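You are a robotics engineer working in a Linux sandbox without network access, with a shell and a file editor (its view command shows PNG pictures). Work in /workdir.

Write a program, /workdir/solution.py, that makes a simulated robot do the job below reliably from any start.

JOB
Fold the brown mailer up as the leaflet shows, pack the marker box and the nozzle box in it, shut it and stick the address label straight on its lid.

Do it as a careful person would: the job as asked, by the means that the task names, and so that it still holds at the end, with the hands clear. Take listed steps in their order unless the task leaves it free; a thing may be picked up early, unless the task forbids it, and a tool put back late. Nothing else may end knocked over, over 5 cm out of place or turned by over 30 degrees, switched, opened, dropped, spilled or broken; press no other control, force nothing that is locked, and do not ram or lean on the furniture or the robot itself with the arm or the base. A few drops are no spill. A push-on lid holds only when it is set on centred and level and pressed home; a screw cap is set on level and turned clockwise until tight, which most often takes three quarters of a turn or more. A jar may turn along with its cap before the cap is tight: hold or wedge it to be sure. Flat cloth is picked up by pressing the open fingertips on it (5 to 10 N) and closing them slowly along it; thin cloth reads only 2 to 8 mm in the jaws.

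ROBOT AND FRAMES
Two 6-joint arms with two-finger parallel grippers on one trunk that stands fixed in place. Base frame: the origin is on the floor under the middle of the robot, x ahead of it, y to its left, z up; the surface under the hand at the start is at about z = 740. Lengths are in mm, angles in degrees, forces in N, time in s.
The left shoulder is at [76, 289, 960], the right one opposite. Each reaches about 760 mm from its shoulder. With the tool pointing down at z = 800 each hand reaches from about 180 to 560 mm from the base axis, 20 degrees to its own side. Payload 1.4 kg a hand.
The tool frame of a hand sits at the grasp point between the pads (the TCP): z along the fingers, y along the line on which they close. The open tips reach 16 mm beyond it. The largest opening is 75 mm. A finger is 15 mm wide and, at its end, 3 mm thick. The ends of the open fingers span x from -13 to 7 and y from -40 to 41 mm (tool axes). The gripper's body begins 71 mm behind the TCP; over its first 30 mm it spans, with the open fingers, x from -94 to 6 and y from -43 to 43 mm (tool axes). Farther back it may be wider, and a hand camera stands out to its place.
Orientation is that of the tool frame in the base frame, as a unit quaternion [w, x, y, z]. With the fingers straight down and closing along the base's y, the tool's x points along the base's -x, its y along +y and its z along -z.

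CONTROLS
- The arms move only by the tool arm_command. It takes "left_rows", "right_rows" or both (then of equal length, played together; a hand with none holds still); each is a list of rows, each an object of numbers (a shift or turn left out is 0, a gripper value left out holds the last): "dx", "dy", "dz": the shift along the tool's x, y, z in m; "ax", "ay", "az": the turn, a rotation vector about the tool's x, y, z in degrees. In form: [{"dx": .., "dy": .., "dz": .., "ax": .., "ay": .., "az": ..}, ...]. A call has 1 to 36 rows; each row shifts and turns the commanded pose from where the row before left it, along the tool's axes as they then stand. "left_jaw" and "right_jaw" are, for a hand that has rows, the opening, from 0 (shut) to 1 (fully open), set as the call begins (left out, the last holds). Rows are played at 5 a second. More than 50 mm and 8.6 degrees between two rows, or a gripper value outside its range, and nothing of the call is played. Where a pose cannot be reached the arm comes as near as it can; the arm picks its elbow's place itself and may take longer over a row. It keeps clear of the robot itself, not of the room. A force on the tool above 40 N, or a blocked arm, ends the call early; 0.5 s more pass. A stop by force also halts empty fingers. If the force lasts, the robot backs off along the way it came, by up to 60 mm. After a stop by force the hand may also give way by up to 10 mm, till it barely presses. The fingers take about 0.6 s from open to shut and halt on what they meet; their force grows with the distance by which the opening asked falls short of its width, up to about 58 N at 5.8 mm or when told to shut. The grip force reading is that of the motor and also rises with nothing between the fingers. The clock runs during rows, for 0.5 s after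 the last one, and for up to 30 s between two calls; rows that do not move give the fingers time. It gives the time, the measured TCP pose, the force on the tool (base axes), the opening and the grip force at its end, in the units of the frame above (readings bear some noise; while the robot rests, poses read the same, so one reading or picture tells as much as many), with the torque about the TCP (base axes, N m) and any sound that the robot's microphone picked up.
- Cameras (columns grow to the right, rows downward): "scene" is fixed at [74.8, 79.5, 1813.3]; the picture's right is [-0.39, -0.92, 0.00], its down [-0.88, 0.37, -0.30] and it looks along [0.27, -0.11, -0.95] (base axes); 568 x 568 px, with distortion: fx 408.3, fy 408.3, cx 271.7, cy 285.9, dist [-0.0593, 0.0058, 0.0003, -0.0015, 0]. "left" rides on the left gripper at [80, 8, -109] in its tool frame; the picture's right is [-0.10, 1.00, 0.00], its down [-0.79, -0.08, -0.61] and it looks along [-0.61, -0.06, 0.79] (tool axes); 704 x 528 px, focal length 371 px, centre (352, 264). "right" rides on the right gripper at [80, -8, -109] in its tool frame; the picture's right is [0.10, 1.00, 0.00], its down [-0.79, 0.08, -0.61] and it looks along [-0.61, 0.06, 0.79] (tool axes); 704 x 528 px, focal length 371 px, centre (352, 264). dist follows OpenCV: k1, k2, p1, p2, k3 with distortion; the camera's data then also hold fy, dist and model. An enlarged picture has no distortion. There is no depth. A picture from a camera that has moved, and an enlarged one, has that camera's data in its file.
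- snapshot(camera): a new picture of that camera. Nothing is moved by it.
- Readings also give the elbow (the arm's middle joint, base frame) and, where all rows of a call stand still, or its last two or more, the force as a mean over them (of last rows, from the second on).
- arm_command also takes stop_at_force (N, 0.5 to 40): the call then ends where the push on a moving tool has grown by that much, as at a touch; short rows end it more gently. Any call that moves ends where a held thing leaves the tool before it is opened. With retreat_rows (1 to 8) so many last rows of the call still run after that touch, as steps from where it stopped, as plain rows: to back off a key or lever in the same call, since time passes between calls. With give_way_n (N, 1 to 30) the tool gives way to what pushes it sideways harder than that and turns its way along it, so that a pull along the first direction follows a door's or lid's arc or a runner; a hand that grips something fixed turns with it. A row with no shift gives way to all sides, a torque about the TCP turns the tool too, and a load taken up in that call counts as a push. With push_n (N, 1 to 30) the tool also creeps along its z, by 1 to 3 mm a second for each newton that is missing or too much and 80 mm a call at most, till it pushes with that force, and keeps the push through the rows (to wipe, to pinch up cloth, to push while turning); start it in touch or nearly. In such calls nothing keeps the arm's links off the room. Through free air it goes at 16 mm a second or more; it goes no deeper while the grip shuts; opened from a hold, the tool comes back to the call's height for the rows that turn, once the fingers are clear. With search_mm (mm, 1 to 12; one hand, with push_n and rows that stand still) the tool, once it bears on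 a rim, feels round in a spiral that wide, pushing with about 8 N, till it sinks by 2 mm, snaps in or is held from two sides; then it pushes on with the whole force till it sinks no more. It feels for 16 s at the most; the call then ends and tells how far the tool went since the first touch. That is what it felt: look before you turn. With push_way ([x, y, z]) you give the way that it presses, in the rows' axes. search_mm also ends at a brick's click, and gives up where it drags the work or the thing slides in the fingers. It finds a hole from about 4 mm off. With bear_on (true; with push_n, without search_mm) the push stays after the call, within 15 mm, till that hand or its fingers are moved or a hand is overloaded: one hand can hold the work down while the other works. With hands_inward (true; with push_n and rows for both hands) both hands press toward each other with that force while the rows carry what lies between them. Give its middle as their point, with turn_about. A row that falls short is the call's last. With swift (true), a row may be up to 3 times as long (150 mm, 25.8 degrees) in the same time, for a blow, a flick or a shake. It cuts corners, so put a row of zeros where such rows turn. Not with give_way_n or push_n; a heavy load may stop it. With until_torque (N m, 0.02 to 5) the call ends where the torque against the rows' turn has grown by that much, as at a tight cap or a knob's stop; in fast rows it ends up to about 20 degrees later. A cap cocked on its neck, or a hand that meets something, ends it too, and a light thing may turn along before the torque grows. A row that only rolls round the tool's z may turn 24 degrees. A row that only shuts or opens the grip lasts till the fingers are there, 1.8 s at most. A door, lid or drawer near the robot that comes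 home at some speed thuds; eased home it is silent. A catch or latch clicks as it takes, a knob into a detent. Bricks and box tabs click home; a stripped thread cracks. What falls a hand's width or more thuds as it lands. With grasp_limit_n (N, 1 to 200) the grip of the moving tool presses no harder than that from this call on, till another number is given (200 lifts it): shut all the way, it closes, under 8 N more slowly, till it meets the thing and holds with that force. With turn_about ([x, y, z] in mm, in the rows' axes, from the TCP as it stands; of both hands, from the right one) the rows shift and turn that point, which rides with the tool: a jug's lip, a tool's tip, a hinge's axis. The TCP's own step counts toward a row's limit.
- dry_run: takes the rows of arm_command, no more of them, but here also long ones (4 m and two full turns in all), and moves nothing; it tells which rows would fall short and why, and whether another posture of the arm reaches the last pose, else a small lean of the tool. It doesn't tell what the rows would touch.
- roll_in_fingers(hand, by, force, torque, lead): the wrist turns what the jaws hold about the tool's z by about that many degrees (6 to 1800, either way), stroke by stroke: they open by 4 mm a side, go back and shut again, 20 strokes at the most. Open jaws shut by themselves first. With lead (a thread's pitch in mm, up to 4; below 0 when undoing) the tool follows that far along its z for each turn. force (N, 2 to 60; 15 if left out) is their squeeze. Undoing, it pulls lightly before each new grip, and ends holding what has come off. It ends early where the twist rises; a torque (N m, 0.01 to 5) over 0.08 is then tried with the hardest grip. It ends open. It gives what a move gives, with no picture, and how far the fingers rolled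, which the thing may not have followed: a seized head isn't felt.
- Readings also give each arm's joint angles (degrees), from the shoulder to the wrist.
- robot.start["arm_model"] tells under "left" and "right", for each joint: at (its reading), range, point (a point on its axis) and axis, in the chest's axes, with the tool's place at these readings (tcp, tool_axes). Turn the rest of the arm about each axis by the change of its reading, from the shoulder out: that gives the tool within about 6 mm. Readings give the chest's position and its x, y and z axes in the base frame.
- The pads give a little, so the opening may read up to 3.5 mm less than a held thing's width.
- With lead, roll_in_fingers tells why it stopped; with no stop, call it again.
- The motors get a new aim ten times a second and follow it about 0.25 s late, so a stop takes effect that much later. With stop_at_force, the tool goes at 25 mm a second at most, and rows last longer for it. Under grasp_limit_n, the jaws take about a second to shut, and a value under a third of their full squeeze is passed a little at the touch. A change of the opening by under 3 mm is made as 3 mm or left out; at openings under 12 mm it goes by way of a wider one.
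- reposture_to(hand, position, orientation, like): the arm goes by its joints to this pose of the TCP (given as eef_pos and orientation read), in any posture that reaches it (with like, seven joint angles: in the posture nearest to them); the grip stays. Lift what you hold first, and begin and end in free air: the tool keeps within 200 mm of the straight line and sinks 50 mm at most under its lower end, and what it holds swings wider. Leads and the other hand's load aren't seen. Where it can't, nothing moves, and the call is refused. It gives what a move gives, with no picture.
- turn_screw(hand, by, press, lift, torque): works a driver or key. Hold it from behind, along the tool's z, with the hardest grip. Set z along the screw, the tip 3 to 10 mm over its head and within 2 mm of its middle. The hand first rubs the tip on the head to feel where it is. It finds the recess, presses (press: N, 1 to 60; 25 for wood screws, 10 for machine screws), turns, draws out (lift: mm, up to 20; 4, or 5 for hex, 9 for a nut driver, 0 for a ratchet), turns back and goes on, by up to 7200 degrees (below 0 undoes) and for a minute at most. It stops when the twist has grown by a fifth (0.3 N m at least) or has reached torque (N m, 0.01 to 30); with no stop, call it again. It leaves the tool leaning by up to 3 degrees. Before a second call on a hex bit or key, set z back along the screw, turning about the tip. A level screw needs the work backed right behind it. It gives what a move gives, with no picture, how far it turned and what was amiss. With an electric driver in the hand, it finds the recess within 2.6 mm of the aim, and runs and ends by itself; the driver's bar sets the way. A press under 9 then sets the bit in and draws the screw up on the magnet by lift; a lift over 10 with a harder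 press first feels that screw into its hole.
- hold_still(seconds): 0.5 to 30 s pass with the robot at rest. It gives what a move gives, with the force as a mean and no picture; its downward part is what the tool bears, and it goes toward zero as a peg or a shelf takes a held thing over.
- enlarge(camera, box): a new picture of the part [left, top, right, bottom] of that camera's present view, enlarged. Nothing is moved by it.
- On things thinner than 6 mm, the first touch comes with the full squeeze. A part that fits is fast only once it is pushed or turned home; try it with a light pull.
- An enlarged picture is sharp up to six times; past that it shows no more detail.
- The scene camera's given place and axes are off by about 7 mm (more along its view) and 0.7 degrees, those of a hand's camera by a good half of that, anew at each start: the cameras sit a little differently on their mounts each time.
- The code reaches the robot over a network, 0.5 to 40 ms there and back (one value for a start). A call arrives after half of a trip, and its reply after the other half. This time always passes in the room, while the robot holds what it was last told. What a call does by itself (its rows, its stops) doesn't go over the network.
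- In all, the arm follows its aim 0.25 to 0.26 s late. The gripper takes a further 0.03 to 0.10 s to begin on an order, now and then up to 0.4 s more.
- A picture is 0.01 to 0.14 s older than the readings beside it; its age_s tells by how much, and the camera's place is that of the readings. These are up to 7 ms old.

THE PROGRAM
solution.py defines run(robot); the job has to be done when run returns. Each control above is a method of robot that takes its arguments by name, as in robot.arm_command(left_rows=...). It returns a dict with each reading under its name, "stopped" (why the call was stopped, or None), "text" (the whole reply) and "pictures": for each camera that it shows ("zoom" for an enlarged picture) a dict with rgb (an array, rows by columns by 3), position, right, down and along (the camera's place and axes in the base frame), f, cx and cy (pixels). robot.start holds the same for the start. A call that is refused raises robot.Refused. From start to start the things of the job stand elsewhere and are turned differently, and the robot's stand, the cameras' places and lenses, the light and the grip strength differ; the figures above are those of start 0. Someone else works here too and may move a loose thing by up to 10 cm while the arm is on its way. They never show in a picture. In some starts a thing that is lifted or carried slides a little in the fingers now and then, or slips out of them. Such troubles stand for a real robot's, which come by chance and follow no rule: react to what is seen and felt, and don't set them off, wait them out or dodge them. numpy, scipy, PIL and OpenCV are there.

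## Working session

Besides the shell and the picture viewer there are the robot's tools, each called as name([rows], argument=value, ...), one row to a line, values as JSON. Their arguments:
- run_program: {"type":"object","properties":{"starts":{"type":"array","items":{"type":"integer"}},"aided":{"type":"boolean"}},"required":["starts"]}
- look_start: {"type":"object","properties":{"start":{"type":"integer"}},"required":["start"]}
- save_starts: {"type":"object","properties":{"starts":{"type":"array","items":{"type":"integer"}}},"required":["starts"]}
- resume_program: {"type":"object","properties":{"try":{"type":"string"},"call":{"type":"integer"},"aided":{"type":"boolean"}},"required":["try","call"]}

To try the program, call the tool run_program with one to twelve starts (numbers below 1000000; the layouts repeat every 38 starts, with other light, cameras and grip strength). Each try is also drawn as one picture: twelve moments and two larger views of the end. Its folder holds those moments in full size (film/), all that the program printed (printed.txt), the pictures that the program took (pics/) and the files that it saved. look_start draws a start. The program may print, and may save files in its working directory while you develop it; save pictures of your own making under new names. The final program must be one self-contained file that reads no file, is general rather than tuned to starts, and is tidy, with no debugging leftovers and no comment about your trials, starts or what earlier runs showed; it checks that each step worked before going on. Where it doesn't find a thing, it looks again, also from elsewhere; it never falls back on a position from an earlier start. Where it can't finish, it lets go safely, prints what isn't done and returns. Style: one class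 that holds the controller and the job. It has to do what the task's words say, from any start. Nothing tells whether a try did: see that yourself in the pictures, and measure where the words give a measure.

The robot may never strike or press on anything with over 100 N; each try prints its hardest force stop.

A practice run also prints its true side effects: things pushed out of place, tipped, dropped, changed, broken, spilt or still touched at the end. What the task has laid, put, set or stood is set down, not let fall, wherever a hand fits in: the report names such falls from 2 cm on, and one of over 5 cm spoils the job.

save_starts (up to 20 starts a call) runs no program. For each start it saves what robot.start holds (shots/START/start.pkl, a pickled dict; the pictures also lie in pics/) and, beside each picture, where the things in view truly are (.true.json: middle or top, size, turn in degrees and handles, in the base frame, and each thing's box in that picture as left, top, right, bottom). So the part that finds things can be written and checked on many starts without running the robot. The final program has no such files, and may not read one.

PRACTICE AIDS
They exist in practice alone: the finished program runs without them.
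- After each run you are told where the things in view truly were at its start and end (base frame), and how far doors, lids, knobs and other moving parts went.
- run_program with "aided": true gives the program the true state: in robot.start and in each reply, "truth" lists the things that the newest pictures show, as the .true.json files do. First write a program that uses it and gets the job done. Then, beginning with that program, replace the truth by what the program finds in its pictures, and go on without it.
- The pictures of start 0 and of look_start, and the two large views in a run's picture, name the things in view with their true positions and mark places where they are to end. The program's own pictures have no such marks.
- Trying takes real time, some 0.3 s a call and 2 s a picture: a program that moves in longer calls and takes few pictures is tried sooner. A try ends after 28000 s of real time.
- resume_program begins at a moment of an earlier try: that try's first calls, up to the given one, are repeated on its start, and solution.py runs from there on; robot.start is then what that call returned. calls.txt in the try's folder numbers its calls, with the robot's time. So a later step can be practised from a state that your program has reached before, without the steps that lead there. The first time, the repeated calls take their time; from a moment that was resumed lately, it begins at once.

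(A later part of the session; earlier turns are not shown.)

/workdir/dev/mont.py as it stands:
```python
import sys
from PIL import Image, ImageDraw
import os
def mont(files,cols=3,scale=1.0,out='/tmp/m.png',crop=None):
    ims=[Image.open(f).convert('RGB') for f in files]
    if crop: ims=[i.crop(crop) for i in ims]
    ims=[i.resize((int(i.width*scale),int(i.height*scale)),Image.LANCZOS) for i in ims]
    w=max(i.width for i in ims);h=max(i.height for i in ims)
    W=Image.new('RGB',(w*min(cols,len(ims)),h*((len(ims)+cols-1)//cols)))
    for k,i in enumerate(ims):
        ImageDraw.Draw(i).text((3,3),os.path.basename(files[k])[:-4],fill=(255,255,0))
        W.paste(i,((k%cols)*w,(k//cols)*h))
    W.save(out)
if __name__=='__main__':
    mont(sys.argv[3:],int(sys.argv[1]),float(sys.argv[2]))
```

```bash
cd /workdir; for k in 107 112 93 78 82 86 89; do echo "-- $k"; grep -E "take_label|grip .* 0 ->" runs/081_start$k/log.txt | tail -7 | cut -c1-130; done; for d in runs/07[0-9]_*; do grep -H -A1 "take_label.* w 0\." $d/log.txt 2>/dev/null | grep -o "w 0\.[0-9]\|-> 0\.[0-9]" | tr '\n' ' '; done; tail -12 runs/081_start107/log.txt | cut -c1-200
```

```text
-- 107
  grip 637 r 0 -> 2.6 
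     684 take_label 177 r at [ 376.5 -143.7   77.9] lag [ 1.9  0.4 -0.5] w 40.1 lead 1.3 
     689 take_label 179 r at [ 389.1 -119.9   95.8] lag [-1.2 -0.3 -0.4] w 40.1 lead 1.5 
     690 take_label 181 r at [ 387.7 -124.    90.1] lag [-1.2  0.4 -0.1] w 26.9 lead 1.0 
     691 take_label 181 r at [ 384.8 -128.3   83.4] lag [0.3 1.2 1.3] w 13.9 lead 1.4 
     692 take_label 183 r at [ 382.3 -131.    78.1] lag [1.3 0.3 0.9] w 0.2 lead 1.0 
  grip 693 r 0 -> 0.2 
-- 112
  grip 707 l 0 -> 2.8 
     752 take_label 177 r at [382.9 -86.4  76.3] lag [0.1 1.  1.1] w 39.8 lead 1.5 
     757 take_label 179 r at [390.4 -63.   92.5] lag [-1.5  1.8  2.9] w 39.8 lead 0.7 
     758 take_label 181 r at [387.4 -68.1  87.1] lag [0.7 3.3 3. ] w 26.8 lead 0.7 
     759 take_label 181 r at [386.8 -70.2  81.8] lag [0.3 1.8 2.9] w 14.0 lead 0.6 
     760 take_label 183 r at [385.7 -74.   77.9] lag [0.5 1.7 1.1] w 0.2 lead 1.0 
  grip 761 r 0 -> 0.2 
-- 93
  grip 663 r 0 -> 2.2 
     709 take_label 177 r at [385.9 125.8  77.1] lag [-1.8  1.3  0.3] w 39.5 lead 1.8 
     714 take_label 179 r at [383.8 149.7  94.6] lag [-2.2  2.3  0.8] w 39.5 lead 1.1 
     715 take_label 181 r at [383.5 146.   89.4] lag [-1.5  2.4  0.7] w 26.5 lead 1.7 
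     716 take_label 181 r at [382.7 141.9  84.2] lag [-0.3  2.7  0.5] w 13.5 lead 1.6 
     717 take_label 183 r at [382.7 142.3  85.2] lag [ 0.1 -1.7 -6.2] w 0.2 lead 1.5 
  grip 718 r 0 -> 0.2 
-- 78
     751 take_label 177 r at [371.8  34.3  77.9] lag [ 0.2  2.2 -0.6] w 40.0 lead 1.3 
     753 take_label 179 r at [384.5  54.6  95.8] lag [ 2.9  1.5 -0.4] w 40.0 lead 1.1 
     754 take_label 181 r at [383.6  50.4  88.4] lag [1.5 2.7 1.7] w 27.0 lead 0.6 
     755 take_label 181 r at [381.9  47.4  82.7] lag [0.9 2.8 2.1] w 13.9 lead 0.7 
     756 take_label 183 r at [380.3  46.   79.3] lag [ 0.1  1.1 -0.3] w 0.3 lead 0.8 
  grip 757 r 0 -> 0.3 
     758 take_label 185 r at [373.4  39.6 187.1] lag [ 1.4  0.4 -2.1] w 0.3 lead 0.4 
-- 82
     712 take_label 177 r at [477.2  -3.1  73.8] lag [4.  3.5 3.6] w 40.0 lead 0.9 
     717 take_label 179 r at [474.8  23.6  89. ] lag [2.1 1.4 6.4] w 40.0 lead 0.8 
     718 take_label 181 r at [476.3  21.   86.3] lag [1.3 0.3 3.8] w 26.9 lead 0.4 
     719 take_label 181 r at [477.   18.5  84. ] lag [ 1.1 -0.9  0.7] w 14.0 lead 0.7 
     720 take_label 183 r at [478.3  15.3  78.9] lag [ 0.5 -1.6  0.1] w 0.3 lead 0.6 
  grip 721 r 0 -> 0.3 
     722 take_label 185 r at [480.3   5.7 181.8] lag [ 0.1 -0.9  3.2] w 0.3 lead 1.3 
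-- 86
     733 take_label 177 r at [430.9  -6.9  75.1] lag [2.7 0.8 2.2] w 39.9 lead 0.5 
     738 take_label 179 r at [427.9  18.6  93.7] lag [1.8 0.  1.7] w 39.9 lead 0.7 
     739 take_label 181 r at [428.1  14.   86.2] lag [2.1 0.9 3.9] w 27.0 lead 0.6 
     740 take_label 181 r at [428.6  11.8  82.8] lag [ 2.2 -0.5  2. ] w 14.1 lead 1.0 
     741 take_label 183 r at [428.9   9.4  77.4] lag [ 2.6 -2.2  1.6] w 0.4 lead 1.0 
  grip 742 r 0 -> 0.4 
     743 take_label 185 r at [432.1  -0.9 182.1] lag [ 0.7 -0.7  2.9] w 0.4 lead 1.0 
-- 89
     740 take_label 177 r at [209.8 -51.5  75.4] lag [1.9 3.3 2. ] w 40.0 lead 0.8 
     744 take_label 179 r at [203.5 -24.1  96.2] lag [-1.3 -1.  -0.8] w 40.0 lead 0.8 
     745 take_label 181 r at [203.4 -30.8  87.9] lag [0.2 2.4 2.2] w 27.0 lead 1.0 
     746 take_label 181 r at [204.6 -34.5  81.2] lag [0.4 2.6 3.6] w 13.9 lead 0.6 
     747 take_label 183 r at [205.3 -36.7  78.2] lag [1.2 1.  0.8] w 0.6 lead 0.5 
  grip 748 r 0 -> 0.3 
     749 take_label 185 r at [209.4 -44.8 184.3] lag [0.6 0.8 0.7] w 0.6 lead 0.9 
w 0.4 -> 0.4 w 0.4 w 0.3 -> 0.3 w 0.3 w 0.4 -> 0.4 w 0.4 w 0.3 -> 0.3 w 0.3 w 0.4 -> 0.4 w 0.4     self.refind(arguments[0] if action == 'pack' else 'label')
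    ~~~~~~~~~~~^^^^^^^^^^^^^^^^^^^^^^^^^^^^^^^^^^^^^^^^^^^^^^^
  File "/workdir/w/job.py", line 150, in refind
    self.discover(name, least=1)
    ~~~~~~~~~~~~~^^^^^^^^^^^^^^^
  File "/workdir/w/dev.py", line 81, in discover
    try: super().discover(*names,**k)
         ~~~~~~~~~~~~~~~~^^^^^^^^^^^^
  File "/workdir/w/eye.py", line 188, in discover
    raise RuntimeError(f"cannot find the {' or the '.join(missing)}")
RuntimeError: cannot find the label
```

```bash
cd /workdir; cat w/eye.py
```

```text
from ctl import *


class Eye(Ctl):
    # ---- seeing

    def view(self, camera, picture):
        """A picture with its camera's pose on what carries it, and that carrier's joint readings."""
        U, _, V = np.linalg.svd(np.c_[picture['right'], picture['down'], picture['along']])
        given, fixed = pose(picture['position'], U @ V), camera == 'scene'
        view = SimpleNamespace(camera=camera, rgb=picture['rgb'], f=picture['f'], centre=np.array([picture['cx'], picture['cy']]),
                               seat=given if fixed else inv(self.read(camera)) @ given, q=None if fixed else self.joints(camera))
        view.C = self.eye(view, view.q)
        return view

    def eye(self, view, q):
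        """The true pose of a view's camera when its arm reads q."""
        error = self.mount[view.camera]
        seat = pose(view.seat[:3, 3] + error[:3], rot(error[3:]) @ view.seat[:3, :3])
        return seat if q is None else self.tool(view.camera, q) @ seat

    def hide(self, view, names=()):
        """Marks what the arms and the named things cover in a view, and with these things all that lies off the table."""
        view.hidden = silhouette(view.rgb.shape[:2], self.parts(*names), lambda P: project(view, P)[0])
        view.hidden = cv2.dilate(view.hidden, np.ones((9, 9), 'u1'))
        if names:
            v, u = np.indices(view.hidden.shape, 'f4')
            dx, dz = ((u - view.centre[0]) * row[0] + (v - view.centre[1]) * row[1] + view.f * row[2] for row in view.C[[0, 2]])
            x = view.C[0, 3] + dx * (TABLE - view.C[2, 3]) / np.minimum(dz, -1)
            view.hidden[(x < self.table[0]) | (x > self.table[1])] = 1
        for h in HANDS:
            centres, radii = self.spheres(h, self.joints(h), self.reading[h + '_width'])
            for u, scale, r in zip(*project(view, centres), radii):
                if scale * r < .45 * view.f:
                    cv2.circle(view.hidden, u.round().astype(int).tolist(), int(scale * (1.2 * r + 4)), 1, -1)
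        return view

    def shoot(self, camera, points=None, names=()):
        """A new picture; that of the scene camera is enlarged to the points."""
        if camera != 'scene':
            return self.hide(self.view(camera, self.call('snapshot', camera=camera)['pictures'][camera]), names)
        u, size = project(self.lens[camera], points)[0], len(self.lens[camera].rgb)
        half = np.clip(np.ptp(u, axis=0).max() / 2 + 12, 45, size / 2)
        middle = np.clip((u.min(0) + u.max(0)) / 2, half, size - half)
        return self.hide(self.view(camera, self.call('enlarge', camera=camera, box=[*map(float, middle - half), *map(float, middle + half)])['pictures']['zoom']), names)

    def views(self, name, cameras=('scene', *HANDS), margin=25):
        """New pictures from those cameras that have the thing in sight."""
        parts, views = self.parts(name), []
        others = [n for n in self.where if n != name] if name == 'mailer' else []
        for camera in cameras:
            lens = SimpleNamespace(**vars(self.lens[camera]))
            lens.C = self.eye(lens, None if camera == 'scene' else self.joints(camera))
            if len(self.contour(self.hide(lens, others), parts)[0]) > 15:
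                points = corners_of(parts)
                views.append(self.shoot(camera, np.r_[points + margin, points - margin, points + margin * (X - Y), points - margin * (X - Y)], others))
        return views

    def contour(self, view, parts):
        """The rim points (level, index) that bound a thing's silhouette in a view, and the way out of it at each."""
        P, along = rims_of(parts), np.concatenate([body.along @ F[:3, :3].T for F, body in parts])
        out = unit(np.cross(along, P[0] - view.C[:3, 3]) + 1e-9)
        out = np.array([-out, out]) * np.where((out * (P[1] - P[0])).sum(-1) < 0, -1, 1)[:, None]
        u, scale = project(view, P)
        mask = silhouette(view.rgb.shape[:2], parts, lambda Q: project(view, Q)[0]) | view.hidden
        clear = (sample(view.hidden, u, 1) == 0) & (scale < view.f / 30)
        for far in (.3, 3):
            clear &= sample(mask, project(view, P + out * (far + 1.5 / scale)[..., None])[0], 1) == 0
        level, index = np.nonzero(clear)
        return level, index, out[level, index]

    def fit(self, views, name, M, spread, hinges=None, reaches=(14, 9, 6, 4, 2.5, 2), wobble=1.):
        """Moves a thing's model, within `spread` and the hinges' spreads, till its silhouette meets the pictures' edges.
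        Each view may be turned a little as well, since no camera is quite where it is thought to be."""
        hinges = hinges or {}
        images, count = [likeness(view.rgb, name, project(view, M[:3, 3])[1]) for view in views], 6 + len(hinges)
        prior = np.r_[spread, list(hinges.values()), np.repeat([wobble * (.03 if view.camera == 'scene' else .3) for view in views], 3)] ** -2.

        def state(x):
            return M @ nudge(x), {**self.angles, **{n: self.angles[n] + d for n, d in zip(hinges, x[6:])}}

        x = np.zeros(len(prior))
        for reach in reaches:
            parts = bodies(name, *state(x))
            P = rims_of(parts)
            slopes = np.array([(rims_of(bodies(name, *state(x + .05 * e))) - P) / .05 for e in np.eye(len(x))[:count]])
            J, misses, shown = [np.zeros((0, len(x)))], [np.zeros(0)], 0
            for k, view, image in zip(range(count, len(x), 3), views, images):
                level, index, out = self.contour(view, parts)
                rays = P[level, index] - view.C[:3, 3]
                points = view.C[:3, 3] + rays @ rot(x[k:k + 3]).T
                steps = np.maximum(reach / 14, .4 / project(view, points)[1])[:, None] * np.arange(-17, 18)
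                u = project(view, points[:, None] + out[:, None] * steps[..., None])[0]
                values, covered = np.cumsum(sample(image, u), 1), np.cumsum(sample(view.hidden, u, 1), 1)
                edges = (2 * values[:, 4:-4] - values[:, :-8] - values[:, 8:]) / 4 * (covered[:, 8:] == covered[:, :-8])
                peak = np.clip((edges * (1 - np.linspace(-.6, .6, edges.shape[1]) ** 2)).argmax(1), 1, edges.shape[1] - 2)
                a, b, c = (edges[np.arange(len(peak)), peak + i] for i in (-1, 0, 1))
                miss = (peak - 12.5 + np.clip((a - c) / (2 * (a - 2 * b + c) - 1e-6), -1, 1)) * steps[:, 18]
                rows = np.zeros((len(index), len(x)))
                rows[:, :count], rows[:, k:k + 3] = (slopes[:, level, index] * out).sum(-1).T, np.radians(np.cross(rays, out))
                J.append(rows[b > .14])
                misses.append(miss[b > .14])
                shown += len(index)
            J, misses, d = np.concatenate(J), np.concatenate(misses), np.zeros(len(x))
            for _ in range(5):
                rest = misses - J @ d
                weight = 1 / (1 + (rest / max(.9, reach / 4)) ** 2) / 6
                known = J.T @ (J * weight[:, None]) + np.diag(prior)
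                d = np.linalg.solve(known, J.T @ (weight * misses) - prior * x)
            x = x + d
        met = np.sum(np.abs(rest) < 1.8)
        return SimpleNamespace(M=state(x)[0], angles=state(x)[1], met=met, share=met / max(shown, 1), cov=np.linalg.inv(known)[:6, :6])

    def search(self, views, name, middle, span, yaws, z=None, cell=4, whole=True):
        """The pose within `span` of `middle` where a thing's silhouette stands out best in the pictures."""
        z = (TABLE if name == 'mailer' else SHAPES[name][0]) if z is None else z
        size = np.linalg.norm(corners_of(bodies(name, np.eye(4), self.angles)), axis=1).max()
        k, (m, n) = int(1.15 * size / cell) + 8, (np.ones(2) * span / cell).astype(int)
        grid = np.stack(np.meshgrid(np.arange(-m - k, m + k + 1) * cell + middle[0], np.arange(-n - k, n + k + 1) * cell + middle[1], z, indexing='ij'), -1)[:, :, 0]
        tops = []
        for view in views:
            u = project(view, grid)[0]
            seen = (sample(view.hidden, u, 1) == 0).astype('f4')
            tops.append((seen, seen * sample(likeness(view.rgb, name, whole * project(view, grid[m + k, n + k])[1]), u)))
        best = []
        for yaw in yaws:
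            sums, parts = np.zeros((2, 2, 2 * m + 1, 2 * n + 1)), bodies(name, flat(*middle[:2], yaw, z), self.angles)
            for view, top in zip(views, tops):
                eye = view.C[:3, 3]
                inside = silhouette((2 * k + 1,) * 2, parts, lambda P: ((eye + (P - eye) * (eye[2] - z) / np.maximum(eye[2] - P[:, 2:], 20))[:, 1::-1] - middle[1::-1]) / cell + k)
                ring = cv2.dilate(inside, np.ones((9, 9), 'u1')) - inside
                sums += [[cv2.matchTemplate(image, (mask / max(mask.sum(), 1)).astype('f4'), cv2.TM_CCORR) for image in top] for mask in (inside, ring)]
            means = sums[:, 1] / (sums[:, 0] + 1e-3)
            score = (means[0] - means[1]) * np.sqrt(np.clip(sums[:, 0].min(0) / .8, 0, 1))
            i, j = np.unravel_index(score.argmax(), score.shape)
            best.append((score[i, j], middle[0] + (i - m) * cell, middle[1] + (j - n) * cell, yaw))
        score, *found = max(best)
        return flat(*found, z), score

    def vantages(self, h, point, count, far=(190, 340)):
        """Postures, as unlike each other as may be, in which the hand's camera looks at the point."""
        q = self.random.uniform([-95, -10, 20, -50, 50, -108], [95, 100, 150, 80, 130, 108], (60000, 6))
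        tools = self.tool(h, q)
        seen = np.einsum('nji,nj->ni', tools[:, :3, :3], point - tools[:, :3, 3])
        Q = put(inv(self.lens[h].seat), seen)
        q = q[(tools[:, 2, 2] < -.6) & (Q[:, 2] > far[0]) & (Q[:, 2] < far[1]) & (np.abs(Q[:, 0]) < .4 * Q[:, 2]) &
              (np.abs(Q[:, 1] / Q[:, 2] + .28) < .22) & (np.abs(tools[:, 1, 3] - point[1]) < 200) &
              (tools[:, 2, :3] @ self.lens[h].seat[:3, 3] + tools[:, 2, 3] > point[2] + 175)]
        q = q[self.clearance(h, q, 75) > 45]
        chosen = []
        while len(chosen) < min(count, len(q)):
            apart = [np.linalg.norm((q - p) * [1, 1, 1, 1, 1.5, .7], axis=1) for p in chosen or [q.mean(0)]]
            chosen.append(q[np.min(apart, 0).argmax() if chosen else apart[0].argmin()])
        return sorted(chosen, key=lambda p: p[5])

    def find(self, views, name, middle=(450, 0), span=(280, 620), z=None):
        """Searches the pictures for a thing and fits it there; None if nothing looks like it."""
        cell, least = {'mailer': (6, .35), 'leaflet': (6, .33), 'board': (4, .3), 'label': (3, .6)}.get(name, (3, .22))
        yaws = np.arange(*{'mailer': (-180, 180), 'leaflet': (-120, -59)}.get(name, (-180, 0)), 6)
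        M, score = self.search(views, name, np.array(middle), np.array(span), yaws, z, cell, False)
        M, near = self.search(views, name, M[:3, 3], 10 * cell, yaws, z, cell)
        if max(score, near * (name not in BOXES)) < least:
            return None
        M = self.search(views, name, M[:3, 3], 5 * cell, yaw_of(M) + np.arange(-6, 7, 2), z, cell)[0]
        return self.refine(views, name, M)

    def refine(self, views, name, M):
        return self.fit(views, name, M, [12, 12, .01, .01, .01, 5], reaches=(12, 8, 5, 3, 2))

    def discover(self, *names, least=0):
        """Finds things on the table. The hands look from at least so many more places, and from others while any is missing."""
        views = [self.shoot('scene', np.array([(x, y, TABLE) for x in (150, 750) for y in (-620, 620)]))] + [self.shoot(h) for h in HANDS]
        missing = list(names)
        for count, (h, x, y) in enumerate(((None, 0, 0), ('left', 460, 340), ('right', 480, -390), ('left', 380, 120), ('right', 380, -150),
                                           ('left', 350, 420), ('right', 350, -480))):
            for q in self.vantages(h, np.array([x, y, TABLE + 40]), 1, (300, 440)) if h else ():
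                self.travel(h, (self.tool(h, q), FREE), 75)
                views.append(self.shoot(h))
                self.park(h)
            for name in list(missing) * (count >= least):
                near = {'mailer': ((400, -40), (210, 350)), 'leaflet': ((620, 0), (240, 620)),
                        'board': (self.where.get(BOXES[0], np.eye(4))[:2, 3], (140, 140))}
                if fit := self.find(views, name, *near.get(name, ())):
                    self.where[name] = fit.M
                    missing.remove(name)
            if not missing:
                return
        raise RuntimeError(f"cannot find the {' or the '.join(missing)}")

    def scan(self, views, M, hinge):
        """The angle of a hinge at which the mailer's silhouette best covers the brown in the pictures."""
        angles = np.arange(0, 97, 4)
        gains = -np.abs(angles - self.angles[hinge]) * 8.
        for view in views:
            worth = (np.clip(likeness(view.rgb, 'mailer'), 0, 1) - .5) * (view.hidden == 0) / project(view, M[:3, 3])[1] ** 2
            for i, angle in enumerate(angles):
                parts = bodies('mailer', M, {**self.angles, hinge: angle})
                gains[i] += worth[silhouette(worth.shape, parts, lambda P: project(view, P)[0]) > 0].sum()
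        return float(angles[gains.argmax()])

    def match(self, views, M, hinges):
        """Fits the mailer from M on: first its place, then the angles of the named hinges as well."""
        spread, before = [8, 8, .01, .01, .01, 3], self.angles
        fit = self.fit(views, 'mailer', M, spread)
        if hinges:
            self.angles = dict(before)
            for hinge in hinges:
                self.angles[hinge] = self.scan(views, fit.M, hinge)
            fit = self.fit(views, 'mailer', fit.M, spread, dict.fromkeys(hinges, 5))
        self.angles = before
        return fit

    def look(self, *hinges):
        """Finds the mailer anew, with the angles of the named hinges. Tells how far it lies from where it was thought to be."""
        if self.dry:
            return 0
        before = self.M
        fit = self.match(self.views('mailer'), before, hinges)
        if fit.share < .65:
            views = self.views('mailer', margin=120)
            moved = self.match(views, self.search(views, 'mailer', before[:3, 3], 140, yaw_of(before) + np.arange(-40, 41, 4))[0], hinges)
            fit = moved if moved.share > fit.share + .1 else fit
        self.where['mailer'], self.angles, self.share = flat(*fit.M[:2, 3], yaw_of(fit.M)), fit.angles, fit.share
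        far, turn = gap(before, self.M)
        return far + 2 * turn

    def locate(self, name, cameras):
        """Finds a small thing anew near its last place, and gives up the move if it has gone."""
        if not self.dry:
            before, views = self.where[name], self.views(name, cameras, 40)
            fit, found = self.refine(views, name, before), self.find(views, name, before[:2, 3], (45, 45), before[2, 3])
            self.expect(found, f'the {name} is not where it was')
            fit = found if found.met > 1.1 * fit.met else fit
            self.where[name] = M = fit.M if fit.M[:3, 0] @ before[:3, 0] > 0 else fit.M @ flat(0, 0, 180, 0)
            self.expect(fit.share > .45 and gap(M, before)[0] < 22 and gap(M, before)[1] < 20, f'the {name} has moved')

    def fingertips(self, h, views):
        """Pixels of the open fingers' ends, which are dark in all of the hand's pictures."""
        red, lens = np.max([view.rgb[..., 0] for view in views], 0).astype('f4'), SimpleNamespace(**vars(self.lens[h]))
        lens.C, found = lens.seat, []
        for u, v in project(lens, FINGER_ENDS)[0].astype(int):
            patch = cv2.resize(red[v - 40:v + 50, u - 40:u + 40], None, fx=4, fy=4, interpolation=cv2.INTER_CUBIC)
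            dark = patch < (np.percentile(patch[:80], 30) + np.percentile(patch[-100:], 15)) / 2
            _, labels, sizes, _ = cv2.connectedComponentsWithStats(cv2.morphologyEx(dark.astype('u1'), cv2.MORPH_OPEN, np.ones((9, 9), 'u1')))
            rows, columns = np.nonzero(labels == 1 + sizes[1:, 4].argmax())
            found.append([u - 40.5 + (columns[rows < rows.min() + 12].mean() + .5) / 4, v - 40.5 + rows.min() / 4])
        return np.array(found)

    def adjust(self, sights, ends):
        """Solves for the errors of joints, trunk and cameras that make all sights of the flat blank agree."""
        spread = np.r_[np.tile([1, 1, 1, 2, 2.5, 2.5, 3, 3, 3, .3, .3, .3], 2), 10, 10, 8, .5, .5, 1, 5, .5, 1, 30, 30, 10]
        start, trunk = self.M, pose([0, 0, 900])
        weights = [np.linalg.inv(np.linalg.cholesky(cov / 4 + np.diag([.7] * 3 + [.17] * 3) ** 2 * (view.camera != 'scene'))) for view, _, cov in sights]

        def misses(x):
            errors = x * spread
            for i, h in enumerate(HANDS):
                self.offset[h], self.mount[h] = errors[12 * i:12 * i + 6], errors[12 * i + 6:12 * i + 12]
            self.mount['scene'], self.stand = errors[24:30], trunk @ nudge(np.r_[0, 0, errors[30:33], 0]) @ inv(trunk)
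            self.where['mailer'], out = start @ flat(*errors[33:], 0), [x]
            for (view, seen, _), weight in zip(sights, weights):
                E = inv(self.eye(view, view.q) @ seen) @ self.M
                out.append(weight @ np.r_[E[:3, 3], np.degrees(cv2.Rodrigues(E[:3, :3])[0][:, 0])])
            for h in HANDS:
                lens = SimpleNamespace(**{**vars(self.lens[h]), 'C': self.eye(self.lens[h], None)})
                out.append((project(lens, FINGER_ENDS)[0] - ends[h]).ravel() / .8)
            return np.concatenate(out)

        x = np.zeros(36)
        for scale in (100, 10, 4, 3, 3):
            rest = misses(x)
            J = np.array([misses(x + 1e-3 * e) - rest for e in np.eye(36)]).T * 1e3
            weight = np.r_[np.ones(36), 1 / (1 + (rest[36:] / scale) ** 2)]
            x -= np.linalg.solve(J.T @ (J * weight[:, None]), J.T @ (weight * rest))
        return misses(x)

    def calibrate(self):
        """Looks at the flat blank from many postures to learn where the hands and cameras truly are."""
        for _ in range(3):
            views = self.views('mailer', ['scene'])
            for h in HANDS:
                for q in self.vantages(h, self.M[:3, 3], 9):
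                    self.travel(h, (self.tool(h, q), FREE), 75)
                    views.append(self.shoot(h, names=['leaflet', 'board']))
                self.park(h)
            if self.solve_errors(views + self.views('mailer', ['scene'])):
                return
            self.discover('mailer')
        raise RuntimeError('the pictures of the blank do not agree')

    def solve_errors(self, views):
        """Calibrates from pictures of the flat blank and finds the table's edge; false if the blank moved between them."""
        ends = {h: self.fingertips(h, [view for view in views if view.camera == h]) for h in HANDS}
        for reaches in ((24, 16, 10, 6, 4, 2.5, 2), (8, 5, 3, 2, 2)):
            sights = []
            for view in views:
                view.C, M = self.eye(view, view.q), self.M
                if reaches[0] > 10:
                    M = self.search([view], 'mailer', M[:3, 3], 42, yaw_of(M) + np.arange(-6, 7, 3), cell=6)[0]
                fit = self.fit([view], 'mailer', M, [30, 30, 20, 4, 4, 4], reaches=reaches, wobble=.01)
                if fit.share > .6 and fit.met > 30:
                    sights.append((view, inv(view.C) @ fit.M, fit.cov))
            misses = self.adjust(sights, ends)[36:-8].reshape(-1, 6)
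        good = [view.camera for (view, _, _), miss in zip(sights, misses) if np.linalg.norm(miss) < 8]
        ahead = np.arange(160, 1100, 3.)
        grid, sums = np.array([[(x, y, TABLE) for y in range(-300, 301, 10)] for x in ahead]), np.zeros((2, len(ahead)))
        for view in views:
            view.C = self.eye(view, view.q)
            u = project(view, grid)[0]
            seen = sample(view.hidden | silhouette(view.hidden.shape, self.parts('mailer'), lambda P: project(view, P)[0]), u, 1) == 0
            sums += (seen * (sample(likeness(view.rgb, 'mailer'), u) > .45)).sum(1), seen.sum(1)
        off = ahead[sums[0] > .5 * sums[1] + 5]
        self.table = off[off < self.M[0, 3] - 100].max(initial=160), off[off > self.M[0, 3] + 250].min(initial=1100)
        return min(map(good.count, HANDS)) >= 5 and good.count('scene') == 2
```

```bash
cd /workdir; echo empty; cat runs/081_*/log.txt | grep -E " (fold|wing|heave) [0-9]+ " | grep -o " w 0\.[0-9]" | sort | uniq -c; for d in runs/081_* runs/076_* ; do echo -n "$d: "; grep -E " (fold|wing) [0-9]+ r " $d/log.txt | grep -o " w 0\.[0-9]" | sort | uniq -c | tr '\n' ' '; echo -n ' | label '; grep -E " (take_label|lay_label) [0-9]+ r " $d/log.txt | grep -o " w 0\.[0-9]" | tr -d 'w\n'; echo; done; ls runs/081_start107; grep -n "" runs/081_start107/calls.txt | sed -n 690,696p | cut -c1-300
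```

```text
empty
    399  w 0.0
runs/081_start100:       9  w 0.0  | label 
runs/081_start101:       9  w 0.0  | label 
runs/081_start107:      21  w 0.0  | label   0.2
runs/081_start108:       9  w 0.0  | label 
runs/081_start112:      21  w 0.0  | label   0.2
runs/081_start77:      21  w 0.0  | label 
runs/081_start78:      12  w 0.0  | label   0.3  0.3  0.3  0.3
runs/081_start82:      21  w 0.0  | label   0.3  0.3  0.3  0.3
runs/081_start86:      21  w 0.0  | label   0.4  0.4  0.4  0.4
runs/081_start89:      12  w 0.0  | label   0.6  0.6  0.6  0.6
runs/081_start93:      21  w 0.0  | label   0.2
runs/081_start97:      18  w 0.0  | label 
runs/076_start38:      21  w 0.0  | label   0.3  0.3  0.3  0.3
runs/076_start39:      18  w 0.0  | label 
runs/076_start40:       9  w 0.0  | label 
runs/076_start42:      21  w 0.0  | label   0.4  0.4  0.4  0.4
runs/076_start44:      18  w 0.0  | label 
runs/076_start48:      21  w 0.0  | label 
runs/076_start57:      21  w 0.0  | label   0.3  0.3  0.3  0.3
runs/076_start62:      18  w 0.0  | label 
runs/076_start63:      18  w 0.0  | label 
runs/076_start73:      21  w 0.0  | label   0.4  0.4  0.4  0.4
calls.txt
film
film.png
log.txt
ov
pics
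printed.txt
solution.py
st
690:690 1185.0 s arm_command
691:691 1186.0 s arm_command
692:692 1187.9 s arm_command
693:693 1189.3 s arm_command
694:694 1190.6 s arm_command
695:695 1196.8 s arm_command
696:696 1198.5 s arm_command
```

```bash
cd /workdir; python dev/mont.py 1 1 runs/081_start100/ov/$(grep -E "look.*step" runs/081_start100/log.txt | tail -1 | awk '{print $2}').jpg runs/081_start101/ov/$(grep -E "look.*step" runs/081_start101/log.txt | tail -1 | awk '{print $2}').jpg
```

```text
(no output)
```

View /tmp/m.png

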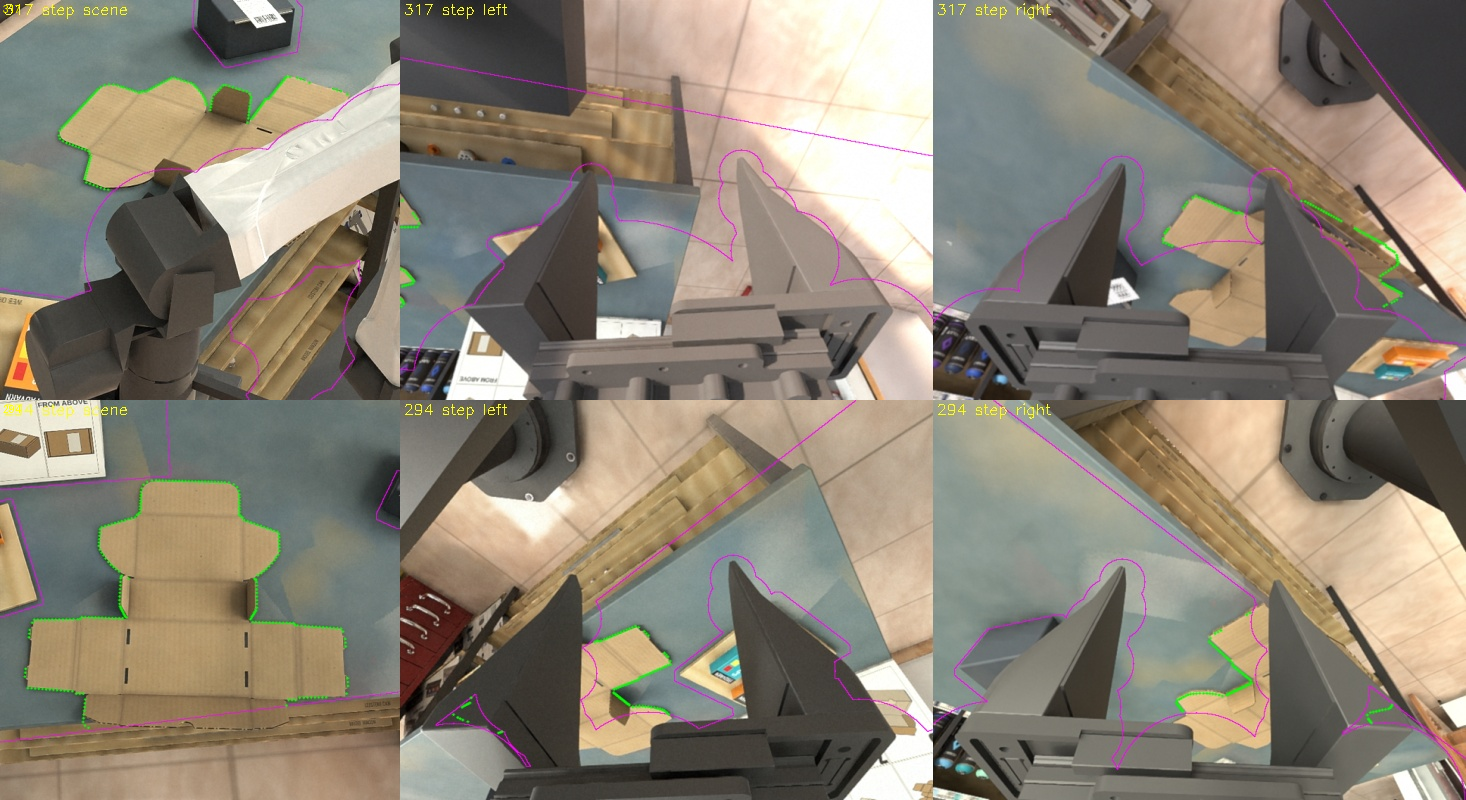

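```bash
cd /workdir; grep -H "^cal" runs/081_*/log.txt | cut -c1-150; sed -n '/^== 640/,/^== 683/p' runs/081_start77/log.txt | cut -c1-200; sed -n '/^== 487/,/^== 588/p' runs/081_start97/log.txt | cut -c1-170 | head -40; sed -n '/^== 192/,$p' runs/081_start108/log.txt | cut -c1-260 | head -20
```

```text
runs/081_start100/log.txt:cal 45 M [452.5  -5. ] -52 table [ 160. 1045.] res [4.1 4.1 3.8 2.2] 20 tips 2.9
runs/081_start101/log.txt:cal 45 M [470.6 -15.1] -98 table [ 358. 1100.] res [10.4  5.2  4.4  2.4] 20 tips 1.1
runs/081_start107/log.txt:cal 45 M [ 326.9 -122.3] -73 table [ 160. 1054.] res [4.4 3.6 3.4 2.3] 20 tips 1.0
runs/081_start108/log.txt:cal 47 M [ 288.1 -221.3] -82 table [ 160. 1100.] res [4.  3.3 3.2 2.2] 20 tips 1.2
runs/081_start112/log.txt:cal 45 M [450.3  75. ] -125 table [ 265. 1100.] res [4.6 4.3 3.4 2.1] 20 tips 2.0
runs/081_start77/log.txt:cal 45 M [479.3  56.3] -64 table [364. 985.] res [4.1 3.6 3.  2. ] 20 tips 1.3
runs/081_start78/log.txt:cal 45 M [ 383.5 -163.9] -86 table [ 160. 1100.] res [4.1 3.2 2.5 2. ] 18 tips 1.1
runs/081_start82/log.txt:cal 45 M [ 451.4 -172.8] -108 table [262. 892.] res [3.9 3.8 3.4 2.2] 20 tips 1.0
runs/081_start86/log.txt:cal 45 M [370.1 -23.7] -88 table [211. 820.] res [4.6 4.4 4.3 2.8] 20 tips 1.5
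runs/081_start89/log.txt:cal 45 M [285.2 110.4] -103 table [160. 913.] res [5.  4.8 3.7 2.8] 20 tips 1.2
runs/081_start93/log.txt:cal 45 M [473.3   7.8] -121 table [310. 934.] res [3.9 2.6 2.4 1.8] 20 tips 0.6
runs/081_start97/log.txt:cal 88 M [ 358.8 -101.9] -81 table [ 253. 1090.] res [3.8 3.1 3.  1.8] 20 tips 1.3
== 640 shut the lid t=1092 real=2655 cpu=128
  way shut left 3s
  look 643 shut sl moved 0 M(444,-27,-80) err (1,2,0.8) 0.87/213  0.1s
     644 shut 133 l at [-21.   78.3 221.7] lag [1.  1.  4.2] w 65.9 lead 0.8 
     649 shut 136 l at [-20.2  56.6 213.3] lag [ 0.2 -1.6 -1.4] w 65.9 lead 1.4 
     650 shut 136 l at [-21.   34.3 184.6] lag [ 0.9 -0.4 -2.6] w 65.9 lead 2.1 
     651 shut 136 l at [-21.7  48.3 163.8] lag [ 1.7 -2.1 -5.6] w 66.2 lead 2.8 
     652 shut 138 l at [-22.1  31.3 137.1] lag [2.1 7.7 5.5] w 38.5 lead 1.9 
     653 shut 140 l at [-25.   9. 125.] lag [ 5.   9.5 11.8] w 38.1 lead 3.2 
     654 shut 140 l at [-23.8  -1.5 119.9] lag [ 3.8 -2.5  1.9] w 38.1 lead 1.2 
     655 shut 140 l at [-23.4 -16.  103. ] lag [ 3.4 -6.9 -8.3] w 38.5 lead 2.2 
     656 shut 140 l at [-22.4 -19.   92.1] lag [  2.4  -8.2 -10.7] w 38.5 lead 2.8 
     657 shut 143 l at [-20.5 -20.5  90.8] lag [  0.4 -15.1 -12.7] w 41.1 lead 5.1 
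     658 shut 143 l at [-21.4 -20.8  91.2] lag [ -5.6 -14.8 -13.1] w 40.7 lead 4.1 
     659 shut 143 l at [-21.9 -20.5  88.3] lag [  8.9 -15.  -10.2] w 41.1 lead 4.9 
     660 shut 143 l at [-20.5 -22.1  88.6] lag [  0.5 -13.4 -10.5] w 41.1 lead 4.9 
  !! 660 the lid is stuck on its way down
  PRINT Trouble while trying to shut the lid: the lid is stuck on its way down.
     661 lift 281 l at [-36.7 -58.2 124.8] lag [5.9 1.4 8.3] w 40.3 lead 1.7 
  look 667 step sl moved 7 M(448,-26,-79) err (396,-136,-29.1) tilt 31 0.01/3 0.01/3 0.00/0 0.00/0 tf 40/86 lid 12/11 rwing 92/89 lwing 92/90 1.2s
  look 672 step sl moved 0 M(448,-26,-79) err (399,-129,-28.1) tilt 31 0.00/0 0.00/0 0.01/1 0.02/3 rwing 92/89 tf 84/86 lid 96/11 lwing 92/? 1.1s
discover 678 m [ 257. -431.] 178 
  look 682 step lr moved 0 M(257,-430,178) err (595,-531,49.7) tilt 31 0.00/0 0.00/0 0.00/0 0.00/0 tf 40/86 lid 84/11 rwing 92/89 lwing 92/90 1.4s
== 683 press the lid home t=1142 real=2795 cpu=138
== 487 lock the first side wall t=807 real=1921 cpu=73
  way side_wall left 0s
  look 491 swing slr moved 1 M(377,-91,-95) err (0,-0,-0.6) 0.97/283  0.1s
     492 swing 212 r at [91.6 59.5 32.7] lag [0.  2.9 2.2] w 25.9 lead 0.9 
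  grip 495 r 0 -> 2.2 
     496 swing 215 r at [92.6 32.8 25.6] lag [-0.9  1.6  1.8] w 2.2 lead 0.9 
     498 bear 37 r at [91.7 32.9 62.9] lag [-0.1  1.6  2.5] w 2.2 lead 1.1 
     499 heave 270 l at [-237.3   21.4    3. ] lag [2.6 2.6 2.7] w 0.0 lead 1.4 
     502 heave 272 l at [-222.    23.    19.3] lag [ 9.2 -0.2  4.4] w 0.0 lead 1.8 
     503 bear 37 r at [93.6 35.3 28.4] lag [-2.  -0.8 -1. ] w 2.2 lead 0.9 
     504 bear 37 r at [92.8 30.9 23.5] lag [-1.1  3.6  3.9] w 2.2 lead 8.4 
     505 heave 275 l at [-147.6    9.2  100.2] lag [-6.2 -3.2 -6.2] w 0.0 lead 1.0 
     506 heave 277 l at [-152.1    9.    98.6] lag [-8.3 -3.  -7. ] w 14.1 lead 0.6 
     507 heave 277 l at [-162.     9.1   94.7] lag [-6.8 -3.1 -6.2] w 32.0 lead 0.8 
     508 heave 277 l at [-170.1    8.3   91.7] lag [-7.2 -2.3 -6.3] w 49.9 lead 0.6 
     509 heave 278 l at [-83.5  -6.2  62.5] lag [ 6.2 12.2 16.7] w 49.9 lead 1.4 
     510 roll 300 l at [-87.4  -3.1  31.8] lag [14.8 13.1 17.8] w 49.9 lead 1.7 
     511 roll 302 l at [-93.5   4.4  38.6] lag [ 8.9  7.6 11.4] w 25.0 lead 1.6 
     513 roll 304 l at [-93.3  20.5  18.4] lag [6.8 5.5 7.6] w 25.0 lead 0.8 
     514 latch 313 l at [-93.4  26.2  16.4] lag [3.4 1.8 2.6] w 15.0 lead 0.8 
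     516 latch 315 l at [-97.1  23.3  -1.4] lag [ 7.1  4.7 15.4] w 10.6 lead 9.8 
     517 latch 313 l at [-94.3  31.4  17.8] lag [ 4.3 -3.4  1.2] w 14.7 lead 0.9 
     519 latch 315 l at [-97.7  22.7  -0.5] lag [ 7.7  5.3 14.5] w 9.9 lead 9.3 
     520 latch 313 l at [-94.1  31.5  18.9] lag [ 4.1 -3.5  0.1] w 14.7 lead 0.8 
     522 latch 315 l at [-99.9  21.4  -0.5] lag [ 9.9  6.6 14.5] w 11.5 lead 8.8 
     523 latch 313 l at [-95.3  31.9  19.3] lag [ 5.3 -3.9 -0.3] w 14.4 lead 1.1 
     525 latch 315 l at [-96.4  24.8  -0.9] lag [ 6.4  3.2 14.9] w 9.6 lead 10.1 
     526 latch 313 l at [-95.2  30.2  19.5] lag [ 5.2 -2.2 -0.5] w 14.4 lead 1.4 
     528 latch 315 l at [-99.2  21.7  -0.8] lag [ 9.2  6.3 14.8] w 9.9 lead 9.1 
     529 latch 313 l at [-94.2  31.7  19.5] lag [ 4.2 -3.7 -0.5] w 15.0 lead 0.8 
     531 latch 315 l at [-98.4  21.2  -0.7] lag [ 8.4  6.8 14.7] w 10.6 lead 9.3 
     532 latch 313 l at [-95.9  31.7  18.5] lag [ 5.9 -3.7  0.5] w 15.4 lead 1.2 
     534 latch 315 l at [-100.9   22.5   -2.8] lag [10.9  5.5 16.8] w 12.2 lead 10.4 
     535 latch 313 l at [-94.9  32.1  18.2] lag [ 4.9 -4.1  0.8] w 15.0 lead 0.9 
     537 latch 315 l at [-99.   22.2  -0.4] lag [ 9.   5.8 14.4] w 9.9 lead 9.4 
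     538 latch 313 l at [-95.8  31.6  17.8] lag [ 5.8 -3.6  1.2] w 15.0 lead 1.0 
     540 latch 315 l at [-100.4   20.9   -0.6] lag [10.4  7.1 14.6] w 10.9 lead 9.1 
     541 latch 313 l at [-96.1  31.4  19.6] lag [ 6.1 -3.4 -0.6] w 14.7 lead 1.4 
     543 latch 315 l at [-97.   29.2   1. ] lag [ 7.  -1.2 13. ] w 9.9 lead 11.3 
     544 latch 313 l at [-97.3  28.4  17.9] lag [ 7.3 -0.4  1.1] w 15.0 lead 1.6 
== 192 prise up the front wall t=330 real=650 cpu=41
  way prise right 28 28 9s
  look 197 take slr moved 4 M(362,-147,-105) err (-2,-0,-0.5) 0.98/275  0.1s
     198 take 47 l at [-93.   83.1  26. ] lag [0.2 2.9 1.2] w 28.5 lead 1.4 
  grip 201 l 0 -> 2.2 
  >> 202 right hand out of reach, approached as far as the arm can: row 1 (row 1: the arm would meet the robot's body; short by 11.0 mm and 1.0 degrees)
  PRINT Trouble while trying to prise up the front wall: the right arm was stopped: out of reach.
     203 bear 37 l at [-91.3  86.9  28.2] lag [-1.4 -1.  -0.9] w 2.2 lead 0.6 
     205 lift 281 l at [-95.7  67.1  83.1] lag [-1.  -0.6  0.8] w 16.4 lead 1.1 
  >> 206 right hand out of reach, approached as far as the arm can: row 1 (row 1: the arm would meet the robot's body; short by 5.0 mm and 1.0 degrees)
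  PRINT Trouble while trying to withdraw: the right arm was stopped: out of reach.
  >> 207 right hand out of reach, approached as far as the arm can: row 2 (row 2: the arm would meet the robot's body; short by 18.0 mm and 0.0 degrees)
  PRINT Trouble while trying to withdraw: the right arm was stopped: out of reach.
  >> 208 right hand out of reach, approached as far as the arm can: row 2 (row 2: the arm would meet the robot's body; short by 18.0 mm and 0.0 degrees)
  PRINT Trouble while trying to withdraw: the right arm was stopped: out of reach.
  !! 208 the hands cannot be withdrawn
Traceback (most recent call last):
  File "/workdir/w/dev.py", line 122, in main
    s.work()
    ~~~~~~^^
```

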